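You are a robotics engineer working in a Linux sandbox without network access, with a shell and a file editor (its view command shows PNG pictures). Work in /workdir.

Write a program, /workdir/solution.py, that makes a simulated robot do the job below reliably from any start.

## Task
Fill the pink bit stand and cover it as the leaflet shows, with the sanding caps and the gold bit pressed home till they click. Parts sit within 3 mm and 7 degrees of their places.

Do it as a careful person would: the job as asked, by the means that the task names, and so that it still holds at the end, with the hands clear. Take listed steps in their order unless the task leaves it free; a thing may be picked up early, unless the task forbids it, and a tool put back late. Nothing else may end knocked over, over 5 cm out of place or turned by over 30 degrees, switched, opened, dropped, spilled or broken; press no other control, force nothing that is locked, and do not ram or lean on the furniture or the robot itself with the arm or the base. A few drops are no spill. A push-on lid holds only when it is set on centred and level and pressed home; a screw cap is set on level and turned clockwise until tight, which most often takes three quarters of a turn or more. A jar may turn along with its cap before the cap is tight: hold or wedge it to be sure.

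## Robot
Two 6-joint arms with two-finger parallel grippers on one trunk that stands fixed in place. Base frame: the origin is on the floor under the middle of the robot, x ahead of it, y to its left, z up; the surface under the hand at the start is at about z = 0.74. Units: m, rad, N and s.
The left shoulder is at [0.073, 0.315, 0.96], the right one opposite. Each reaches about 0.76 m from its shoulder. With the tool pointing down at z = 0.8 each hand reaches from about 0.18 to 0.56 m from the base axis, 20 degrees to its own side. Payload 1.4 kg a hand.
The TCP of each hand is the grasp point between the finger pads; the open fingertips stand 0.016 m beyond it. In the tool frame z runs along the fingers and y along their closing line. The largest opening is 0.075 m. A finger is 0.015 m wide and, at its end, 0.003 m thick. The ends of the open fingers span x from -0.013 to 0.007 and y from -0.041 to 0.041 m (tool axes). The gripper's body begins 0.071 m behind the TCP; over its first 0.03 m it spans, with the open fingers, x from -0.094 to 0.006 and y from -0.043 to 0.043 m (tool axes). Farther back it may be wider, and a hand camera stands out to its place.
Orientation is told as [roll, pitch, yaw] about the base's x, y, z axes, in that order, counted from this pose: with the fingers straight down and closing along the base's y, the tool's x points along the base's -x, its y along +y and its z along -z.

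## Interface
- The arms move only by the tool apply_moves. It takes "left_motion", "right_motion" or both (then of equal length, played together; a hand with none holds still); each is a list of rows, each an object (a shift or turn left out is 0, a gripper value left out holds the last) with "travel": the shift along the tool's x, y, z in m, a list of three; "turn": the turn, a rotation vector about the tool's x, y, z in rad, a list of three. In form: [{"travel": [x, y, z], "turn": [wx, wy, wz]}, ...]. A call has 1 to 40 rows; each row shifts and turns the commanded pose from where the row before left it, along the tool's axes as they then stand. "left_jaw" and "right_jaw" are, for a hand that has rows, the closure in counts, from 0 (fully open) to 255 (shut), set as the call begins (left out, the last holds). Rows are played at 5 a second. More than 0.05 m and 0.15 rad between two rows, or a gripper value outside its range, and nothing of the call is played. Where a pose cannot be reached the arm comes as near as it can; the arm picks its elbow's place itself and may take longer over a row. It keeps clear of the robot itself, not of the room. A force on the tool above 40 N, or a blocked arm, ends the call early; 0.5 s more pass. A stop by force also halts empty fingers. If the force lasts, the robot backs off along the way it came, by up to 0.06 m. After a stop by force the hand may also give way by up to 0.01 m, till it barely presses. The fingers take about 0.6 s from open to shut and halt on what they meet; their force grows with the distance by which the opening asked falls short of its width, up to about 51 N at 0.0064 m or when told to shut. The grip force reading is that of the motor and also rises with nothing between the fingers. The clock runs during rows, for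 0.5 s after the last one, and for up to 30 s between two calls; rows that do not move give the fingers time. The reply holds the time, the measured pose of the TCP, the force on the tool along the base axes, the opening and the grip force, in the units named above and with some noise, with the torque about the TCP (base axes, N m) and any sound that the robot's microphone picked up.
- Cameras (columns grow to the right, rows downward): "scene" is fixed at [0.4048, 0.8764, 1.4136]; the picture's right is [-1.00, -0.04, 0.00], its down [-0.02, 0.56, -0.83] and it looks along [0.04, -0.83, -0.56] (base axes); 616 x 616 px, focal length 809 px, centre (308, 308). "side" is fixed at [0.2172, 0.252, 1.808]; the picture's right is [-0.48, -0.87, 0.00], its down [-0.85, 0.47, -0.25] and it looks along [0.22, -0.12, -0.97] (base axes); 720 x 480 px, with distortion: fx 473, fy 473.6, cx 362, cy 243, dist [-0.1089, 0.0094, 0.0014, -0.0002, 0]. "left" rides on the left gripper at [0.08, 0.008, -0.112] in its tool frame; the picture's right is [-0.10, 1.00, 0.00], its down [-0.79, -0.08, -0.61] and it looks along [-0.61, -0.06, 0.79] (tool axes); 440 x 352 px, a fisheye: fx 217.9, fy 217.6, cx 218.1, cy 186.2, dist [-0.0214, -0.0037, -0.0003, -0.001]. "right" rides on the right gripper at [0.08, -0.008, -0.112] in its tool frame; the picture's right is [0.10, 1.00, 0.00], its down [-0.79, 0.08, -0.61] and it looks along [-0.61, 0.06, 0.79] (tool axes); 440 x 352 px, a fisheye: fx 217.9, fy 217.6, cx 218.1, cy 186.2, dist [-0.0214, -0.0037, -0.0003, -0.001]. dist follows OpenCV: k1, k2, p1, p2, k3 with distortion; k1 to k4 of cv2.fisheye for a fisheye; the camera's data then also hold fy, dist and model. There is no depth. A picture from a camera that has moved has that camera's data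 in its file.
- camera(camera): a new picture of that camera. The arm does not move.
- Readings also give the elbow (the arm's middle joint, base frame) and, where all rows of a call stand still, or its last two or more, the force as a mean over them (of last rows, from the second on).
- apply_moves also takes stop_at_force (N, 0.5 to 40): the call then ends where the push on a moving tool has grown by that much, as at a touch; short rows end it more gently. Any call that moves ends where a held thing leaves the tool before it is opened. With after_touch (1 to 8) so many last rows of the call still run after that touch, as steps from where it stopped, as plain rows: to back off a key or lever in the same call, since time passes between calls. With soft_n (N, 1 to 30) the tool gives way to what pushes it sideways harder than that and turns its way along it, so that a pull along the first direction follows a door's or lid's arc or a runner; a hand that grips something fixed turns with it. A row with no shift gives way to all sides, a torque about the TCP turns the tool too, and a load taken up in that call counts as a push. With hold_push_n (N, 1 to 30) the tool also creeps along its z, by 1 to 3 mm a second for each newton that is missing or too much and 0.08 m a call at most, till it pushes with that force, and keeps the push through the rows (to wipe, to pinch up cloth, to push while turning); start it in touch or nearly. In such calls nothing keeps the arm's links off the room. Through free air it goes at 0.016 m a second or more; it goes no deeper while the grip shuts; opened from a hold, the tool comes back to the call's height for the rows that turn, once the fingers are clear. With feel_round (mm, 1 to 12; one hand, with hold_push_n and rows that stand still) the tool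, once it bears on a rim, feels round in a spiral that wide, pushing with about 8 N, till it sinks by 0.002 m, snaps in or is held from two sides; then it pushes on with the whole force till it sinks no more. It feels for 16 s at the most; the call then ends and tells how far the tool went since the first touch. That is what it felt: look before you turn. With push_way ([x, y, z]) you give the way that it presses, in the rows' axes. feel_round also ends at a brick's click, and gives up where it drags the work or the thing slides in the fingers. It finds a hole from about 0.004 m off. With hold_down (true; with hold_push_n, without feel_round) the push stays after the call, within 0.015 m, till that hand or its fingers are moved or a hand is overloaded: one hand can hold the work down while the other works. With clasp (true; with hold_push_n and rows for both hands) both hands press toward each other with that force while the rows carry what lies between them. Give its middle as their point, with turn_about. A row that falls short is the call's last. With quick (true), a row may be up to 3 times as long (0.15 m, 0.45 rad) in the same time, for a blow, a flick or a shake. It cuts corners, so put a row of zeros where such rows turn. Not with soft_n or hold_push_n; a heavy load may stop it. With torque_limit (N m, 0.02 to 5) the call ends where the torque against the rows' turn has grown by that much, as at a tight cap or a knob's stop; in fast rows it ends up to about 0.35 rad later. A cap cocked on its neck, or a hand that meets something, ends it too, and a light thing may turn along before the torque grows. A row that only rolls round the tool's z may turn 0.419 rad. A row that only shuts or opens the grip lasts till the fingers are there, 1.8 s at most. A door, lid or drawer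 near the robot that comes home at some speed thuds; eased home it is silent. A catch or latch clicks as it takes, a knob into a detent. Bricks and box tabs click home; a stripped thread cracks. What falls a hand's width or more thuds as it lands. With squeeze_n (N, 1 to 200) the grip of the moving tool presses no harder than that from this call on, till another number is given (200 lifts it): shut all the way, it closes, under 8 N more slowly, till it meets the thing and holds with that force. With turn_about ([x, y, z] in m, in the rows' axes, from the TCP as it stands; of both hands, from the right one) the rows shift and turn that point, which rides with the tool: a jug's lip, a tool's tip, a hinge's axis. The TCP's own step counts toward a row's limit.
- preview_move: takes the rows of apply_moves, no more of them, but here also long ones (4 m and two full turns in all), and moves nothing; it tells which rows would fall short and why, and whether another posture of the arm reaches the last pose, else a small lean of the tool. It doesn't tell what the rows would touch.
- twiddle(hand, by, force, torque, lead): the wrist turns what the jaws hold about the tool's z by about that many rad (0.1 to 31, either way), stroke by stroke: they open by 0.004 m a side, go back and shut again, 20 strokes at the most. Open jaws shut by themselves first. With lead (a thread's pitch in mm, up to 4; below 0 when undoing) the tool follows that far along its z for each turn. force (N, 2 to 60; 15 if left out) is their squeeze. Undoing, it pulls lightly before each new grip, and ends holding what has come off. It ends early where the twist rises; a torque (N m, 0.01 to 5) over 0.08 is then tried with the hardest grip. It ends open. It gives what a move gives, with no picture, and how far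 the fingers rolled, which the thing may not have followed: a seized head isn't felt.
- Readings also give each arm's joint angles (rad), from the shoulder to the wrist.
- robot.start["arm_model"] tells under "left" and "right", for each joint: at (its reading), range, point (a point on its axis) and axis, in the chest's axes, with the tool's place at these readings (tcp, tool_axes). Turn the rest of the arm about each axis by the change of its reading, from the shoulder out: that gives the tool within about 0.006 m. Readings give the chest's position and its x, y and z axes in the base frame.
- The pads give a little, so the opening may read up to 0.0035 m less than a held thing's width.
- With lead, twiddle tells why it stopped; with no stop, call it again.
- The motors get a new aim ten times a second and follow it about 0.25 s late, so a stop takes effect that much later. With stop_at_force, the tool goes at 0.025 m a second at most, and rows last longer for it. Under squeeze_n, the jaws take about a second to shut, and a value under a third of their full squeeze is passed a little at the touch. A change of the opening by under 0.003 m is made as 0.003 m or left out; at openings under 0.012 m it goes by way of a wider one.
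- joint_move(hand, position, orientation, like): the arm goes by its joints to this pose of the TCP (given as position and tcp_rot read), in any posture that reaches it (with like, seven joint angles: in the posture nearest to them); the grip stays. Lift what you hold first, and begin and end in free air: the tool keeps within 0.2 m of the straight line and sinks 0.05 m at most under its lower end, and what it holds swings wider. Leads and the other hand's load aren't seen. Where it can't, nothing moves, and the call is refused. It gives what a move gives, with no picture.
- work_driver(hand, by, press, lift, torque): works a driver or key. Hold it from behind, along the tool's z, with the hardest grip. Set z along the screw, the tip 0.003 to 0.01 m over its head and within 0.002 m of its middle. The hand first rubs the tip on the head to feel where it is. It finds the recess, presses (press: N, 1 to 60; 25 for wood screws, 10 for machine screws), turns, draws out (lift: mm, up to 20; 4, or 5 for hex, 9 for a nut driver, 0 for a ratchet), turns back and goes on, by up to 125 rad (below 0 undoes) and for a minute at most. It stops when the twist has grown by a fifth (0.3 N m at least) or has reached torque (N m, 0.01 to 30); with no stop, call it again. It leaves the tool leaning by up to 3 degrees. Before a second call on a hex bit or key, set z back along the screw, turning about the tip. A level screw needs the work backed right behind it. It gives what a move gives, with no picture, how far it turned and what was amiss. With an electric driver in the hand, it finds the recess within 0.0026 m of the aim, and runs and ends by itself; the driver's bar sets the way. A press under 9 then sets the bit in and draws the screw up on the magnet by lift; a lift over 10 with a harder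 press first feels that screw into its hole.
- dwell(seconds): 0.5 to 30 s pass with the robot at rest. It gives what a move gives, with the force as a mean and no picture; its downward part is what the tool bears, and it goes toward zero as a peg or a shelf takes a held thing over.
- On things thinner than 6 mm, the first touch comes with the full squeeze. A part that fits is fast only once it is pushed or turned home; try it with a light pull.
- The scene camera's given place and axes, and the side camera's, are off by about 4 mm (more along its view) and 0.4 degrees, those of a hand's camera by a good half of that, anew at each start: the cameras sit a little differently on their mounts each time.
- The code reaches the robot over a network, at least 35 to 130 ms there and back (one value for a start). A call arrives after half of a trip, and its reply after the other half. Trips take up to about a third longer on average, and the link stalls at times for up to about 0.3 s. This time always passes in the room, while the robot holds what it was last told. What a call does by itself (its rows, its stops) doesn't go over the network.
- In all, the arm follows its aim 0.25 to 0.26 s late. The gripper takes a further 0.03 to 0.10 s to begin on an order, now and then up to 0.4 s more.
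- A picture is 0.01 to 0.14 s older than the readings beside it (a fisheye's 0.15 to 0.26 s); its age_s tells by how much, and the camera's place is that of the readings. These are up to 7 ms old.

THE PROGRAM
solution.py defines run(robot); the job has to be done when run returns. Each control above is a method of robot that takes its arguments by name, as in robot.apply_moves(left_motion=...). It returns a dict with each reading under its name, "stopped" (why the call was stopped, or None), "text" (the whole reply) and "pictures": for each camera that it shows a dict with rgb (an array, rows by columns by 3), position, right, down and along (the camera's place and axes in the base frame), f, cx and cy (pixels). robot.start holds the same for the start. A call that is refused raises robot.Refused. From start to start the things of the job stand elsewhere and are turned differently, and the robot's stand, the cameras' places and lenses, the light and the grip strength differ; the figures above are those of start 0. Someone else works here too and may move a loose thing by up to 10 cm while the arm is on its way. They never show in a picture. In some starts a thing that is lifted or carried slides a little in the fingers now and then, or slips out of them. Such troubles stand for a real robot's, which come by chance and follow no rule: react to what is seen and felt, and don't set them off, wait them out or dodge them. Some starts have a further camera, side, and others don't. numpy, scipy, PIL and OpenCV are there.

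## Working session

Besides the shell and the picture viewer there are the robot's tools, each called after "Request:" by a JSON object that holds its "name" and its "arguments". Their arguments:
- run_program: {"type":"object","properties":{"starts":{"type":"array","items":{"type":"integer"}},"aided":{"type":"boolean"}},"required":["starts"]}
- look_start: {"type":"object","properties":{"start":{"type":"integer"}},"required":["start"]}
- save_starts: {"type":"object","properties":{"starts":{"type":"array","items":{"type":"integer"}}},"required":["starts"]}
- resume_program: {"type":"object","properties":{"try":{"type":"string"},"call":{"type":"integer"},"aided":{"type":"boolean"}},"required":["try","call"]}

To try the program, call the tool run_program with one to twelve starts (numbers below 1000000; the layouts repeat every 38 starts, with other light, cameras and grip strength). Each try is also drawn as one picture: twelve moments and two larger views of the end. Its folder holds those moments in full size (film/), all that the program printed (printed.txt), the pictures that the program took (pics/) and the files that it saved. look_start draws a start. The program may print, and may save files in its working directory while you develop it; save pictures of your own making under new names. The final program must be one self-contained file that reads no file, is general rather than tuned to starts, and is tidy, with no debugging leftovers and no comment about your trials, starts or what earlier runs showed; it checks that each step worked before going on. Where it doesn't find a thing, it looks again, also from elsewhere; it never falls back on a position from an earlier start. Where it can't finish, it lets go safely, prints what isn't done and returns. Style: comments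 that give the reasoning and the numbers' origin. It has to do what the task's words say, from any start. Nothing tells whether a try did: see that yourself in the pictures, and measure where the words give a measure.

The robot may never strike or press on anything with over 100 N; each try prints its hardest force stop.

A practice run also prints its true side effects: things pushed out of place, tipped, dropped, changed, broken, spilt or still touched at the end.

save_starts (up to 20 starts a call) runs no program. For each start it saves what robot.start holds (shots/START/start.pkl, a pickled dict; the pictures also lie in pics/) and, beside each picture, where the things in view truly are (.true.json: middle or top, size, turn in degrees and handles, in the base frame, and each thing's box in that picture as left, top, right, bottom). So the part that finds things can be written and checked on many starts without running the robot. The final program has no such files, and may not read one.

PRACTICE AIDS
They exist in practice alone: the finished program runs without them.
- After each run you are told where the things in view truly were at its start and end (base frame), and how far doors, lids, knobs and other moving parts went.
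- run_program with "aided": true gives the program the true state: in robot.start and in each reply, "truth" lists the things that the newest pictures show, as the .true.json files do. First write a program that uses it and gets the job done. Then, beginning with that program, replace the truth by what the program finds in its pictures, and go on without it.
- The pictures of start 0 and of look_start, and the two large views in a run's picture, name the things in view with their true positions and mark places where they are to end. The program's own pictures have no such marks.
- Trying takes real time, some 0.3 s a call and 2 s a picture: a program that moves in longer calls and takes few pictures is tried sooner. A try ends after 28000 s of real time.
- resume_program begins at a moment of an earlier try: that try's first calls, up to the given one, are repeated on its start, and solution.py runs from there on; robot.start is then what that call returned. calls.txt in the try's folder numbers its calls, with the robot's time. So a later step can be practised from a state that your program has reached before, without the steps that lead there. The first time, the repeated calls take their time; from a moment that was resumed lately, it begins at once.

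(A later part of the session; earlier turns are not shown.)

```bash
cd /workdir; ls runs/053_start11 runs/053_start11/film; grep -n "SETBACK\|handpiece" runs/053_start11/log.txt | head -50; cat src/j_scene.py
```

```text
runs/053_start11:
calls.txt
film
film.png
log.txt
pics
printed.txt
solution.py
views

runs/053_start11/film:
00_0s.png
01_68s.png
02_165s.png
03_264s.png
04_534s.png
05_817s.png
06_1123s.png
07_1547s.png
08_2120s.png
09_2480s.png
10_2901s.png
11_3225s.png
73:===== handpiece 1 t 189.9
78:options [(np.float64(0.01), 'handpiece', True)]
79:take handpiece right risk 0.01 slant 16 w 19.4 open 41 z [0.26, 0.06, -0.96] foot [11.5  0.  66.7] h [55.7]
89:!!!!! SETBACK let fall
90:===== handpiece 2 t 223.2
95:handpiece 0.26 [ 650.2 -174.1  754.4] [0.21, -0.98, -0.0]
100:handpiece 0.35 [ 647.1 -141.7  754.6] [0.14, -0.99, 0.01]
105:handpiece 0.35 [ 665.1 -281.1  752.6] [-0.13, 0.99, 0.02]
110:handpiece 0.21 [ 471.8 -113.1  818.4] [-0.02, 1.0, -0.01]
115:handpiece 0.3 [ 650.2 -166.   754.7] [-0.1, 0.99, 0.03]
120:handpiece 0.12 [ 472.4 -511.1  748.8] [-0.04, -1.0, -0.0]
125:handpiece 0.15 [520.5 -25.5 749.2] [0.05, -1.0, -0.01]
130:handpiece 0.14 [ 441.1 -316.   749.9] [0.04, -1.0, 0.0]
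135:handpiece 0.21 [ 433.8 -279.1  749.1] [-0.06, -1.0, -0.01]
140:handpiece 0.19 [406.1 -10.7 749.8] [0.11, -0.99, -0.0]
145:handpiece 0.17 [ 429.9 -423.5  749.5] [0.06, -1.0, -0.0]
150:handpiece 0.21 [620.2  17.4 753.1] [0.08, -1.0, -0.03]
155:handpiece 0.22 [395.7 128.8 749.9] [0.08, 1.0, 0.02]
160:handpiece 0.19 [393.7 154.2 749. ] [-0.03, -1.0, 0.01]
165:handpiece 0.18 [554.3 142.  755.8] [-0.06, 1.0, -0.0]
170:handpiece 0.19 [393.9 130.4 749.2] [-0.01, 1.0, 0.01]
175:handpiece 0.15 [178.5 334.1 750.2] [-0.1, -0.99, -0.0]
180:handpiece 0.16 [670.8 537.3 748.7] [-0.0, -1.0, -0.0]
185:handpiece 0.09 [335.4 530.9 748.9] [-0.09, -1.0, -0.0]
190:handpiece 0.08 [420.9 518.7 749.6] [0.01, 1.0, -0.01]
191:!!!!! SETBACK the handpiece is not to be found
192:===== handpiece 3 t 602.2
197:handpiece 0.26 [ 643.3 -103.3  756.8] [0.14, -0.99, -0.0]
202:handpiece 0.34 [ 647.7 -139.8  757. ] [0.15, -0.99, -0.01]
207:handpiece 0.29 [ 668.5 -296.2  754.1] [-0.12, 0.99, 0.02]
212:handpiece 0.17 [ 439.5 -284.1  749.8] [-0.02, -1.0, -0.0]
217:handpiece 0.33 [ 646.  -123.6  757. ] [-0.14, 0.99, -0.0]
222:handpiece 0.15 [ 699.2 -421.3  748.9] [-0.06, -1.0, -0.0]
227:handpiece 0.17 [502.9 -12.3 751.7] [-0.09, -1.0, -0.02]
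232:handpiece 0.18 [ 448.8 -312.1  755. ] [-0.14, -0.99, 0.0]
237:handpiece 0.21 [ 431.8 -279.2  749.2] [-0.02, -1.0, 0.0]
242:handpiece 0.25 [ 413.8 -165.8  759.3] [-0.06, 1.0, 0.0]
247:handpiece 0.18 [ 450.5 -300.7  749.6] [-0.12, -0.99, -0.02]
252:handpiece 0.22 [547.2 180.7 758.7] [-0.12, -0.99, -0.01]
257:handpiece 0.2 [395.4 124.3 750.1] [0.1, 1.0, 0.0]
262:handpiece 0.2 [382.8 129.6 748.9] [-0.1, 0.99, 0.0]
267:handpiece 0.17 [562.8 173.7 749. ] [0.04, -1.0, -0.0]
272:handpiece 0.12 [601.3 339.  748.7] [-0.09, 1.0, 0.0]
277:handpiece 0.09 [390.7 293.1 748.9] [-0.0, 1.0, -0.0]
282:handpiece 0.14 [673.3 535.1 749.3] [0.01, -1.0, -0.0]
287:handpiece 0.12 [555.8 547.9 749.4] [-0.08, -1.0, 0.01]
292:handpiece 0.12 [416.5 384.  748.8] [0.07, 1.0, 0.0]
293:!!!!! SETBACK the handpiece is not to be found
294:===== handpiece 4 t 977.2
299:handpiece 0.33 [ 645.  -124.4  758. ] [0.22, -0.98, -0.0]
from i_gauge import *


# ---------------------------------------------------------------- what is where

LANDMARK_BOXES = {"tray": TRAY_BOXES, "stand": STAND_BOXES + [CUP_BOX], "plate": [PLATE_BOX, HOLDER_BOX],
                  "cover": [COVER_BOX, KNOB_BOX]}
LEAFLET = Box((-0.006, -0.228, -0.1), (0.3, 0.228, 0.31), None, frame(rot(EY * 32 * DEG)))
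# The robot keeps its hands off its own plinth and shoulders; this is that reach, plus 15 mm.
OWN_BODY = [Box((-1, -0.46, 0), (0.195, 0.46, 0.885)), Box((-1, -0.38, 0), (0.12, 0.38, 1.3))]
# Until a thing is found, the hands keep out of all the room in which it may be. The tops are 30 mm
# over the things', as the arms are not yet learnt then.
UNSEEN = {"tray": Box((0.3, -0.1, 0), (0.8, 0.6, 0.82)), "stand": Box((0.3, -0.4, 0), (0.8, 0.3, 0.82)),
          "plate": Box((0.45, -0.5, 0), (0.8, -0.05, 0.88)), "cover": Box((0.3, -0.55, 0), (0.8, -0.05, 0.85))}
FAR_SIDE = Box((0, -0.7, -0.1), (0.3, 0.7, 0.4), None, flat_frame(0.615, 0, 0) @ LEAFLET.M)
FAIR_FIT, GOOD_FIT = 0.3, 0.45     # true parts mostly score 0.55 to 1, shadows and prints under 0.45


def best_pose(part, patches, seed, starts):
    """Fit a part from a wide search and from some likely poses; then try it the other way round."""
    tries = [Fit(part, patches, centre, axis, 1.5 * MM, 0.2) for centre, axis in starts]
    if seed is not None:
        tries.append(Fit(part, patches, seed, UP, 3 * MM, 2))
    best = max(tries, key=lambda fit: fit.score)
    flipped = Fit(part, patches, best.centre, -best.axis, 1.5 * MM, 0.25)
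    return max(best, flipped, key=lambda fit: fit.score)


def find_parts(views, boxes, parts, low, high, taken, ghosts):
    """Poses for parts of one colour between two corners, as {part: fit}. taken are balls that other
    parts fill; ghosts are places where the fingers found nothing."""
    colour = parts[0].colour
    seeds = [p.centre for p in parts if p.centre is not None]
    peaks = colour_peaks(views, boxes, colour, low, high, 9 if colour == "mandrel" else len(parts) + 2)
    for score, peak in peaks:
        if score > 0.3 * peaks[0][0] and all(norm(peak - seed) > 7 * MM for seed in seeds):
            seeds.append(peak)
    places = []
    for seed in seeds:
        patches, fits = Patches(views, seed, colour, boxes, taken), {}
        for part in sorted(parts, key=lambda p: "medium" not in p.name):
            # Standing on end is so narrow a niche that a wide search may pass it by.
            starts = [(seed, UP)] + [(f.centre, f.axis) for f in fits.values()][:1]
            starts += [(p.centre, p.axis) for p in parts if p.centre is seed]
            fits[part] = fit = best_pose(part, patches, seed if part.is_cap or not fits else None, starts)
            fit.merit -= 0.12 * sum(norm(fit.centre - ghost) < 8 * MM for ghost in ghosts)
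            if fit.merit < FAIR_FIT - 0.12:
                break
        places.append(fits)
    kept = []
    for fits in sorted(places, key=lambda fits: -max(f.merit for f in fits.values())):
        best = max(fits.values(), key=lambda f: f.merit)
        if best.merit > FAIR_FIT and np.all(norm(taken[:, :3] - best.centre) > taken[:, 3] + 2 * MM):
            kept.append(fits)
            taken = np.r_[taken, [np.r_[best.centre, 6 * MM]]]
    merit = np.array([[fits[p].merit if p in fits else 0 for fits in kept] for p in parts]).reshape(len(parts), -1)
    merit[merit < FAIR_FIT - 0.05] = 0
    return {parts[i]: kept[j][parts[i]] for i, j in zip(*linear_sum_assignment(-merit)) if merit[i, j] > 0}


def nose_edges(top, eye):
    """The handpiece's nose: its rim and its hole, the foot and the sides of its neck, and the cone below."""
    toward, ring = unit((eye - top) * (1, 1, 0)), circle(16)
    rings = ((5.8, 0, ring), (3.1, 0, ring[::2]), (5.8, 14, ring[ring @ toward > 0.3]))
    edges = [Edges(top + (r * c - depth * UP) * MM, cross(UP, c), c, LIGHT) for r, depth, c in rings]
    for side in (cross(UP, toward), cross(toward, UP)):
        for a, b in ((5.8 * side - 2 * UP, 5.8 * side - 13 * UP), (7 * side - 15 * UP, 9 * side - 26 * UP)):
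            edges.append(Edges(top + np.linspace(a, b, 6) * MM, unit(b - a), side, LIGHT))
    return Edges.join(edges)


def edge_scores(view, image, uv, step):
    """How much more an image changes over a step than square to it, from -1 to 1. The handpiece's steel
    mirrors the room, so an edge counts whichever side is darker."""
    over, along = (norm(view.read(uv + way, image) - view.read(uv - way, image))
                   for way in (step, step[..., ::-1] * (1, -1)))
    return (over - along) / (over + along + 0.08) * view.shows(uv)


def nose_scores(view, top, shifts):
    """How well the nose shows when shifted: 0.15 to 0.45 where it is, and under 0.1 elsewhere. Its top
    face is of one even grey."""
    image = cv2.GaussianBlur(np.log(view.rgb + 20), (0, 0), 0.7)
    moved = (view.project(top + shifts) - view.project(top[None]))[:, None]
    uv, normal = nose_edges(top, view.eye).in_picture(view)
    face = view.read(view.project(top + 4.5 * MM * circle(12)) + moved, image)
    uneven = np.minimum(norm(face - np.median(face, 1, keepdims=True)), 0.3).mean(1)
    return edge_scores(view, image, uv + moved, 0.8 * normal).mean(1) - uneven


def find_collet(views, guess, reach):
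    """The middle of the handpiece's top, or None. Its height is known twice as well as the rest, which
    settles what a single view leaves open."""
    if not views:
        return None
    axes = np.array(across(unit(guess - views[0].eye)))
    axes = np.linalg.solve(axes * (4, 4, 1) @ axes.T, axes * (4, 4, 1))
    found = guess
    for step, half in ((0.6 * MM, reach), (0.2 * MM, 0.8 * MM)):
        steps = np.arange(-half, half + step / 2, step)
        heights = steps[np.abs(steps) < 3 * MM] if len(views) > 1 else 0
        shifts = np.stack(np.meshgrid(steps, steps, heights), -1).reshape(-1, 3)
        shifts = shifts if len(views) > 1 else shifts[:, :2] @ axes
        scores = np.mean([nose_scores(view, found, shifts) for view in views], 0)
        found = found + shifts[np.argmax(scores - ((found + shifts - guess) / (0.04, 0.04, 0.02)) ** 2 @ np.ones(3))]
    DEV.log("collet", len(views), round(scores.max(), 2), (found - guess) / MM)  #DEV
    return found if scores.max() > 0.11 else None


def handpiece_scores(view, part, centres, axes, blur):
    """How well the whole handpiece shows in each pose: by its sides, its foot, the six dark rings from 55
    to 75 mm and, if it lies, the pale strip in which it mirrors the ceiling. The leaflet's border has
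    sharper sides and is as pale, so those count only up to a point and the first hint of rings counts most."""
    def surface(heights, outward):
        radii = np.interp(heights, *part.profile.T)[:, None]
        return view.project(centres[:, None] + (heights - part.middle)[:, None] * axes[:, None]
                            + radii * outward[:, None])

    image = cv2.GaussianBlur(np.log(view.rgb + 20), (0, 0), blur)
    side = unit(cross(axes, centres - view.eye))
    facing, heights = cross(axes, side), np.r_[3:74:10, 80:105:5] * MM
    uv = np.array([surface(heights, side), surface(heights, -side)])
    sides = edge_scores(view, image, uv, 1.2 * blur * unit(uv[1] - uv[0]))
    sides = np.minimum((sides.mean((0, 2)) + sides.min(0).mean(1)) / 2, 0.28)
    uv = surface(np.array([0, MM]), facing * np.sign(np.sum(axes * (view.eye - centres), 1))[:, None])
    foot = edge_scores(view, image, uv[:, 0], 1.2 * blur * unit(uv[:, 1] - uv[:, 0]))
    uv = surface(heights, unit(facing + 0.8 * (UP - axes[:, 2:] * axes)))
    r, g, b = np.moveaxis(view.read(uv, image), -1, 0)
    pale = np.exp(-((r - g - 0.04) ** 2 + (b - g) ** 2) / 0.12 ** 2) * np.clip((g - 4.5) / 0.3, 0, 1)
    pale = np.mean((pale - 0.4) * view.shows(uv), 1) * (1 - axes[:, 2] ** 2)
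    uv = surface(np.arange(53, 78, 2) * MM, facing)
    dips = np.diff(view.read(uv, image).mean(-1), 2)[:, ::2]
    rings = np.mean(np.tanh(dips / 0.2) * view.shows(uv[:, 1::2]), 1)
    return sides + 0.1 * foot + 0.25 * pale + 0.3 * rings + 0.1 * np.tanh(rings / 0.15)


def find_handpiece(views, part, boxes, spot, reach):
    """Its middle and axis, standing or lying within reach of a spot, or None. Poses drawn at random are
    set on what is under them, and the best are bred in ever sharper pictures."""
    if not views:
        return None
    axes = unit(RANDOM.normal(size=(int(1e5 * reach), 3)) * (1, 1, 0))
    axes[::4] = UP
    centres = spot + RANDOM.uniform(-reach, reach, axes.shape)
    beads, floor = (centres[:, None] + part.beads[:, :1] * axes[:, None]) * (1, 1, 0), np.full(len(axes), TABLE)
    for box in boxes:
        top = box.corners()[:, 2].max()
        floor = np.maximum(floor, top * np.any(box.distance(beads + UP * (top - MM)) < 0, 1))
    centres[:, 2] = floor + np.where(axes[:, 2] > 0, part.middle, part.radius)
    for k, (blur, shift) in enumerate(zip(np.geomspace(2.2, 0.7, 12), np.geomspace(5 * MM, 0.2 * MM, 12))):
        if k:
            parent = np.arange(1500 if k < 4 else 500) % len(axes)
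            change = shift * RANDOM.uniform(0.4, 1.6, (len(parent), 1)) * RANDOM.normal(size=(3, len(parent), 3))
            new = unit(axes[parent] + change[0] * (16, 16, 8))
            new[(RANDOM.random(len(new)) < 0.25) & (np.abs(new[:, 2]) < 0.5)] *= -1
            moves = change[1] * (1, 1, 0.4) + change[2, :, :1] * new * (2.5, 2.5, 0)
            centres, axes = np.r_[centres, centres[parent] + moves], np.r_[axes, new]
        scores = np.mean([handpiece_scores(view, part, centres, axes, blur) for view in views], 0)
        best = np.argsort(-scores)[:2000]
        scores[best] -= 2 * unrest(part, centres[best], axes[best], boxes, NO_LOAD)
        best = best[np.argsort(-scores[best])][:max(int(200 * 0.65 ** k), 6)]
        centres, axes, score = centres[best], axes[best], scores[best[0]]
    DEV.log("handpiece", round(score, 2), centres[0] / MM, axes[0].round(2).tolist())  #DEV
    if score > 0.38:                       # it scores 0.4 to 0.8, and other things up to 0.35
        return centres[0], UP if axes[0, 2] > 0.97 else axes[0]


CLOSE, WIDE = (0.15, 0.18, 0.22), (0.25, 0.29, 0.33)       # distances to look from
SPOTS = grid([0.3, 0.45, 0.6], np.arange(-0.45, 0.5, 0.18), TABLE + 0.01).reshape(-1, 3)     # views that span the table


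class Scene:
    """What is known of the things on the table, and the looking that keeps it true."""

    def __init__(self, rig):
        self.rig, self.tracker, self.parts = rig, rig.tracker, make_parts()
        self.seats = {}                    # for each part that is in its place, its frame in the stand's
        self.loads = dict.fromkeys(HANDS, NO_LOAD)
        self.ghosts = []
        self.leaflet = FAR_SIDE
        self.tray_home = None              # where the tray was at first
        self.surveyed = None               # and where when all round it was last looked over
        self.marks = ("stand",)            # the landmarks that tell where the stand is

    def boxes(self, *but):
        return [box.at(self.tracker.body(name)) for name in self.tracker.anchor if name not in but
                for box in LANDMARK_BOXES[name]]

    def balls(self, *but):
        return np.concatenate([NO_LOAD] + [p.balls() for p in self.parts.values()
                                           if p.centre is not None and p not in but])

    def fixed(self, *but):
        boxes = self.boxes(*but)
        unseen = [box for name, box in UNSEEN.items() if name not in self.tracker.anchor or
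                  name == "tray" and self.surveyed is None]
        return Room(boxes + unseen + OWN_BODY + [self.leaflet], map(box_balls, boxes))

    def loose(self, *but):
        return Room([], [self.balls(*but)])

    def room(self, *but):
        return Room(self.fixed(*but).boxes, [self.balls(*but)])

    def stow(self, hand):
        """Park a hand. If the other is in its way, that one goes first."""
        def park(hand):
            if gap(self.rig.pose(hand), PARKED[hand])[0] > 0.04:
                self.rig.travel(hand, PARKED[hand], self.room(), self.loads[hand])

        if not attempt(park, hand):
            park(OTHER[hand])
            park(hand)

    def look(self, hand, marks=("tray", "stand")):
        covers = [ball_cloud(balls) for p in self.parts.values() if p.centre is not None
                  for balls in np.split(p.balls(), [4] if p.is_bit else [])]       # head and shank apart
        covers += [carry(self.rig.pose(h), ball_cloud(load)) for h, load in self.loads.items() if 0 < len(load) < 20]
        view = self.rig.look(hand, marks, covers)
        for name, seat in self.seats.items():
            self.parts[name].put(self.tracker.body("stand") @ seat)
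        if "plate" in view.marks and self.parts["handpiece"].last is None and "handpiece" not in self.seats:
            self.parts["handpiece"].put(self.tracker.body("plate") @ frame(None, HOLDER))
        DEV.view(view, self)  #DEV
        return view

    def sight_tray(self, hand, guess):
        """The tray's frame while a bit in it is pulled at, or None. It may spin about that bit, and it
        need not lie flat, so the arm learns nothing from it."""
        view, pivot = self.look(hand, ()), carry(self.rig.pose(hand), PINCH)
        share, tray = 0.33, None
        for turn in sorted(np.arange(-48, 49, 6) * DEG, key=abs):
            local = view.seen_from(frame(rot(UP * turn), pivot) @ frame(None, -pivot) @ guess)
            edges = tray_edges(local.eye)
            if share < 0.5 and local.shows(local.project(edges.point)).sum() >= 25:
                match = Match(local, edges, np.diag(IN_HAND ** 2))
                if match.share > share:
                    share, tray = match.share, view.pose @ match.seen
        DEV.log("   tray share", share)  #DEV
        if tray is not None and not alike(tray, self.tracker.body("tray")):
            self.tracker.place("tray", flat_frame(*tray[:2, 3], np.arctan2(tray[1, 0], tray[0, 0])))
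        return tray

    def scan(self, target, count, distances=CLOSE, marks=None, hand=None, steep=52 * DEG, jaw=0.004):
        """Pictures of a point from some clear, near and unlike places."""
        rig = self.rig
        marks = marks or [name for name in self.tracker.anchor
                          if name in ("tray", "stand") or norm(self.tracker.body(name)[:3, 3] - target) < 0.2]
        hand = hand or ("left" if target[1] > 0 else "right")
        if not len(self.loads[OTHER[hand]]):
            self.stow(OTHER[hand])
        room = self.room()
        # A hand that only looks stays over whatever may lie there, or over a stray handpiece that may stand there.
        haze = 0.11 if self.parts["handpiece"].centre is None and self.parts["handpiece"].last is not None else 0.025
        room.boxes.append(Box((0.33, -0.7, 0), (0.9, 0.7, TABLE + haze)))
        poses, sight = rig.viewpoints(hand, target, room, distances)
        if not len(poses):
            poses, sight = rig.viewpoints(hand, target, room, WIDE)
        if not len(poses):
            return []
        lines = target - sight[:, None] * np.geomspace(0.08, 0.6, 10)[:, None]
        hidden = np.any(self.room("cover").near(target, 0.2).distance(lines) < MM, 1)
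        way, postures = unit(sight), rig.arms[hand].angles(poses)
        worth = (-1.2 * np.log(norm(sight)) - 0.7 * hidden - 0.7 * np.abs(np.arcsin(-way[:, 2]) - steep)
                 + 0.15 * RANDOM.random(len(poses)))
        views, novelty = [], np.ones(len(poses))
        for _ in range(count + 3):
            i = np.argmax(worth + 1.3 * novelty - 0.08 * np.abs(postures - rig.q[hand]).max(1))
            novelty = np.minimum(novelty, angle(way, way[i]))
            if attempt(rig.travel, hand, poses[i], room, NO_LOAD, jaw):
                views.append(self.look(hand, marks))
            if len(views) == count:
                break
        return views

    def spots(self, near):
        return SPOTS[np.argsort(norm(SPOTS[:, :2] - near[:2]))]

    def rough_place(self, name):
        """Where a landmark last was, or else where the fixed camera shows it, which is good to some 3 cm.
        If an arm hides it from there, the search begins in the middle of the room in which it may be."""
        if name in self.tracker.anchor:
            return self.tracker.body(name)[:3, 3]
        view, room = View("scene", self.rig.robot.camera(camera="scene")["pictures"]["scene"]), UNSEEN[name]
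        view.balance(np.ones(3))
        seen = (M[:3, 3] for M in LANDMARKS[name][1](view) if room.distance(M[:3, 3]) < 0)
        return next(seen, np.r_[(room.low + room.high)[:2] / 2, TABLE])

    def find_landmark(self, name, hand=None, **options):
        """Two pictures of a landmark from afar, at first where it seems to be, then anywhere."""
        first = self.rough_place(name)
        DEV.log("rough", name, first.round(3).tolist())  #DEV
        marks = [m for m in LANDMARKS if m == name or m in ("tray", *self.marks) and m in self.tracker.anchor]
        for spot in [first, first, *self.spots(first)]:
            views = self.scan(spot, 2, WIDE, marks, hand if spot is first else None, 60 * DEG, **options)
            if any(name in view.marks for view in views):
                return views
        raise Setback("the " + name + " is not to be seen")

    def survey(self):
        """Find everything. The first pictures are taken with open jaws, which place the cameras."""
        for hand in HANDS:
            self.stow(hand)
        views = self.find_landmark("tray", "left", jaw=WIDE_OPEN) + self.find_landmark("stand", "left", jaw=WIDE_OPEN)
        others = [view for name in ("stand", "plate", "cover")
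                  for view in self.find_landmark(name, "right", jaw=WIDE_OPEN)]
        edge = find_leaflet(views + others)
        self.leaflet = FAR_SIDE if edge is None else LEAFLET.at(edge)
        self.survey_parts(views)
        self.tray_home = self.surveyed

    def survey_parts(self, views=()):
        """The parts are in the tray or spilt round it."""
        middle = self.tracker.body("tray")[:3, 3] + UP * 0.015
        views = [*views, *self.scan(middle, 6, (0.18, 0.2, 0.23), hand="left")]
        self.update([view for view in views if "tray" in view.marks], middle, 0.19)
        self.surveyed = self.tracker.body("tray")

    def update(self, views, centre, reach, wanted=None, passed=()):
        """Take in what some views show within reach of a point, but for places already passed over. The
        rings have the bits' colours, the cover's frame has a brush's, and it tints what is behind it."""
        misleading = [carry(self.tracker.body("stand"), hole + 0.009 * circle(12)) for hole in HOLES.values()]
        cover = [box.at(self.tracker.body("cover")).corners(9) for box in LANDMARK_BOXES["cover"]]
        views = [view.without(misleading, 0).without(cover, 5) for view in views]
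        boxes, passed = self.boxes(), np.reshape([(*place, 8 * MM) for place in passed], (-1, 4))
        low, high = np.r_[centre[:2] - reach, TABLE + 3 * MM], np.r_[centre[:2] + reach, TABLE + 0.06]
        for colour in COLOURS[BACKGROUNDS:]:
            group = [p for p in self.parts.values() if p.colour == colour and p.name not in self.seats
                     and (p.centre is None or norm((p.centre - centre)[:2]) < reach - 0.01)]
            doubtful = [p for p in group if p.centre is None or p is wanted or not self.unmoved(p, views, boxes)]
            if doubtful:
                found = find_parts(views, boxes, group, low, high, np.r_[self.balls(*group), passed], self.ghosts)
                for part in group:
                    if part in found:
                        part.take_fit(found[part], boxes)
                        DEV.fit(part, found[part], self)  #DEV
                    elif part.centre is not None:
                        DEV.log("lost", part.name)  #DEV
                        part.lose(part.centre)

    def unmoved(self, part, views, boxes):
        fit = Fit(part, Patches(views, part.centre, part.colour, boxes, NO_LOAD), part.centre, part.axis, MM, 0.05)
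        return fit.visible < 0.4 or fit.merit > FAIR_FIT + 0.1 and norm(fit.centre - part.centre) < 2.5 * MM

    def inspect(self, part):
        """Look closely at a part and its neighbours, and from more sides if it fits poorly."""
        views = []
        for _ in range(2):
            views += self.scan(part.centre, 3)
            by_tray = part.axis[2] > 0.6 or norm(part.centre - self.tracker.body("tray")[:3, 3]) < 0.11
            if by_tray and not any("tray" in view.marks for view in views):
                self.find_landmark("tray")
            self.update(views, part.centre, 0.06, part)
            if part.centre is None or part.merit > GOOD_FIT:
                return

    def locate(self, part):
        """Look afresh at a part; search the table if it is not where it was. A poor likeness may be a
        shadow, so it serves only if the search finds no better."""
        self.follow_tray()
        near = next(p for p in (part.centre, part.last, self.tracker.body("tray")[:3, 3]) if p is not None)
        poor = []
        for spot in [near, near, *self.spots(near)]:
            if part.centre is None:
                views = self.scan(spot, 4 if spot is near else 3, (0.2, 0.23, 0.26))
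                self.update(views, spot, 0.15, passed=[centre for _, centre, _ in poor])
            if part.centre is not None:
                self.inspect(part)
            if not self.follow_tray() and part.centre is not None:
                if part.merit > GOOD_FIT:
                    return
                poor.append((part.merit, part.centre, part.axis))
                DEV.log("poor", part.name, part.merit)  #DEV
                part.lose(near)
        if not poor:
            raise Setback("the " + part.name + " is not to be found")
        part.merit, part.centre, part.axis = max(poor, key=lambda likeness: likeness[0])

    def follow_tray(self):
        """If the tray has moved, so has what was in and round it. Returns whether that was so."""
        moved = not alike(self.surveyed, self.tracker.body("tray"))
        if moved:
            self.survey_parts()
        return moved

    def locate_collet(self, mark, top, hand=None):
        """The middle of the handpiece's top, which is near a point in a landmark's frame, or None."""
        marks = self.marks if mark == "stand" else ("tray", "stand", "plate")
        for again in (False, True):
            if again:
                self.find_landmark(mark, hand)
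            views = self.scan(carry(self.tracker.body(mark), top), 3, CLOSE, marks, hand, 45 * DEG)
            found = find_collet(views, carry(self.tracker.body(mark), top), 9 * MM)
            if found is not None:
                return found

    def locate_handpiece(self):
        """It is in its holder at first. Once it has left that, it may stand or lie anywhere."""
        part = self.parts["handpiece"]
        top = self.locate_collet("plate", HOLDER + UP * part.length) if part.last is None else None
        if top is not None:
            return part.put(frame(None, top - UP * part.length))
        near = part.last if part.centre is None else part.centre
        for spot in [near, near, *self.spots(near)]:
            part.lose(near)
            for reach, distances in ((0.15, WIDE), (0.02, (0.18, 0.2, 0.23))):
                views = self.scan(spot, 4, distances, list(LANDMARKS))
                # It may stand in the holder or the cup, so only the broad boxes count as solid.
                boxes = [box for box in self.boxes() if box.high[0] - box.low[0] > 0.04] + [self.leaflet]
                found = find_handpiece(views, part, boxes, spot, reach)
                if found is None:
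                    break
                part.centre, part.axis = found
                spot = part.centre
            else:
                return
        part.lose(near)
        raise Setback("the handpiece is not to be found")

    def recheck(self, part, hand):
        """From over a part, just before the hand goes down: by how much it lies off, as this hand sees it."""
        view = self.look(hand)
        if part.colour not in PALETTE:
            return np.zeros(3)
        patches = Patches([view], part.centre, part.colour, self.boxes("cover"), NO_LOAD)
        if not patches.views:
            return np.zeros(3)
        steps = np.arange(-4, 4.1, 0.4) * MM
        shifts = grid(steps, steps, 0).reshape(-1, 3)
        head, _, visible = patches.judge(part, part.centre + shifts, np.tile(part.axis, (len(shifts), 1)))
        quality = head / (visible + 0.05) + 0.3
        i = np.argmax(quality - (norm(shifts) / (10 * MM)) ** 2)
        DEV.log("recheck", round(quality[i], 2), round(visible[i] / patches.weight[0], 2), shifts[i] / MM, view.marks)  #DEV
        if visible[i] < 0.6 * patches.weight[0]:
            return np.zeros(3)
        if quality[i] < 0.12:
            raise Setback("the " + part.name + " is no longer where it was")
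        return 0.7 * shifts[i] * (quality[i] > FAIR_FIT)

    def seat_error(self, part, seat, views, within):
        """How far a part is from a seat in the stand (its frame there), or None if it is not about."""
        goal = self.tracker.body("stand") @ seat
        centre, boxes = carry(goal, UP * part.middle), self.boxes("cover")
        patches = Patches(views, centre, part.colour, boxes, NO_LOAD)
        fits = [Fit(part, patches, centre + UP * height, UP, 0.3 * within, 0.06) for height in (0, 5 * MM)]
        fit = max(fits, key=lambda fit: fit.score)
        DEV.log("seat", part.name, round(fit.merit, 2), round(fit.quality, 2), round(fit.visible, 2), (fit.centre - centre) / MM, round(angle(fit.axis, UP) / DEG))  #DEV
        if fit.quality > FAIR_FIT and norm((fit.centre - centre)[:2]) < within and fit.axis[2] > 0.9:
            return fit.centre - centre
```

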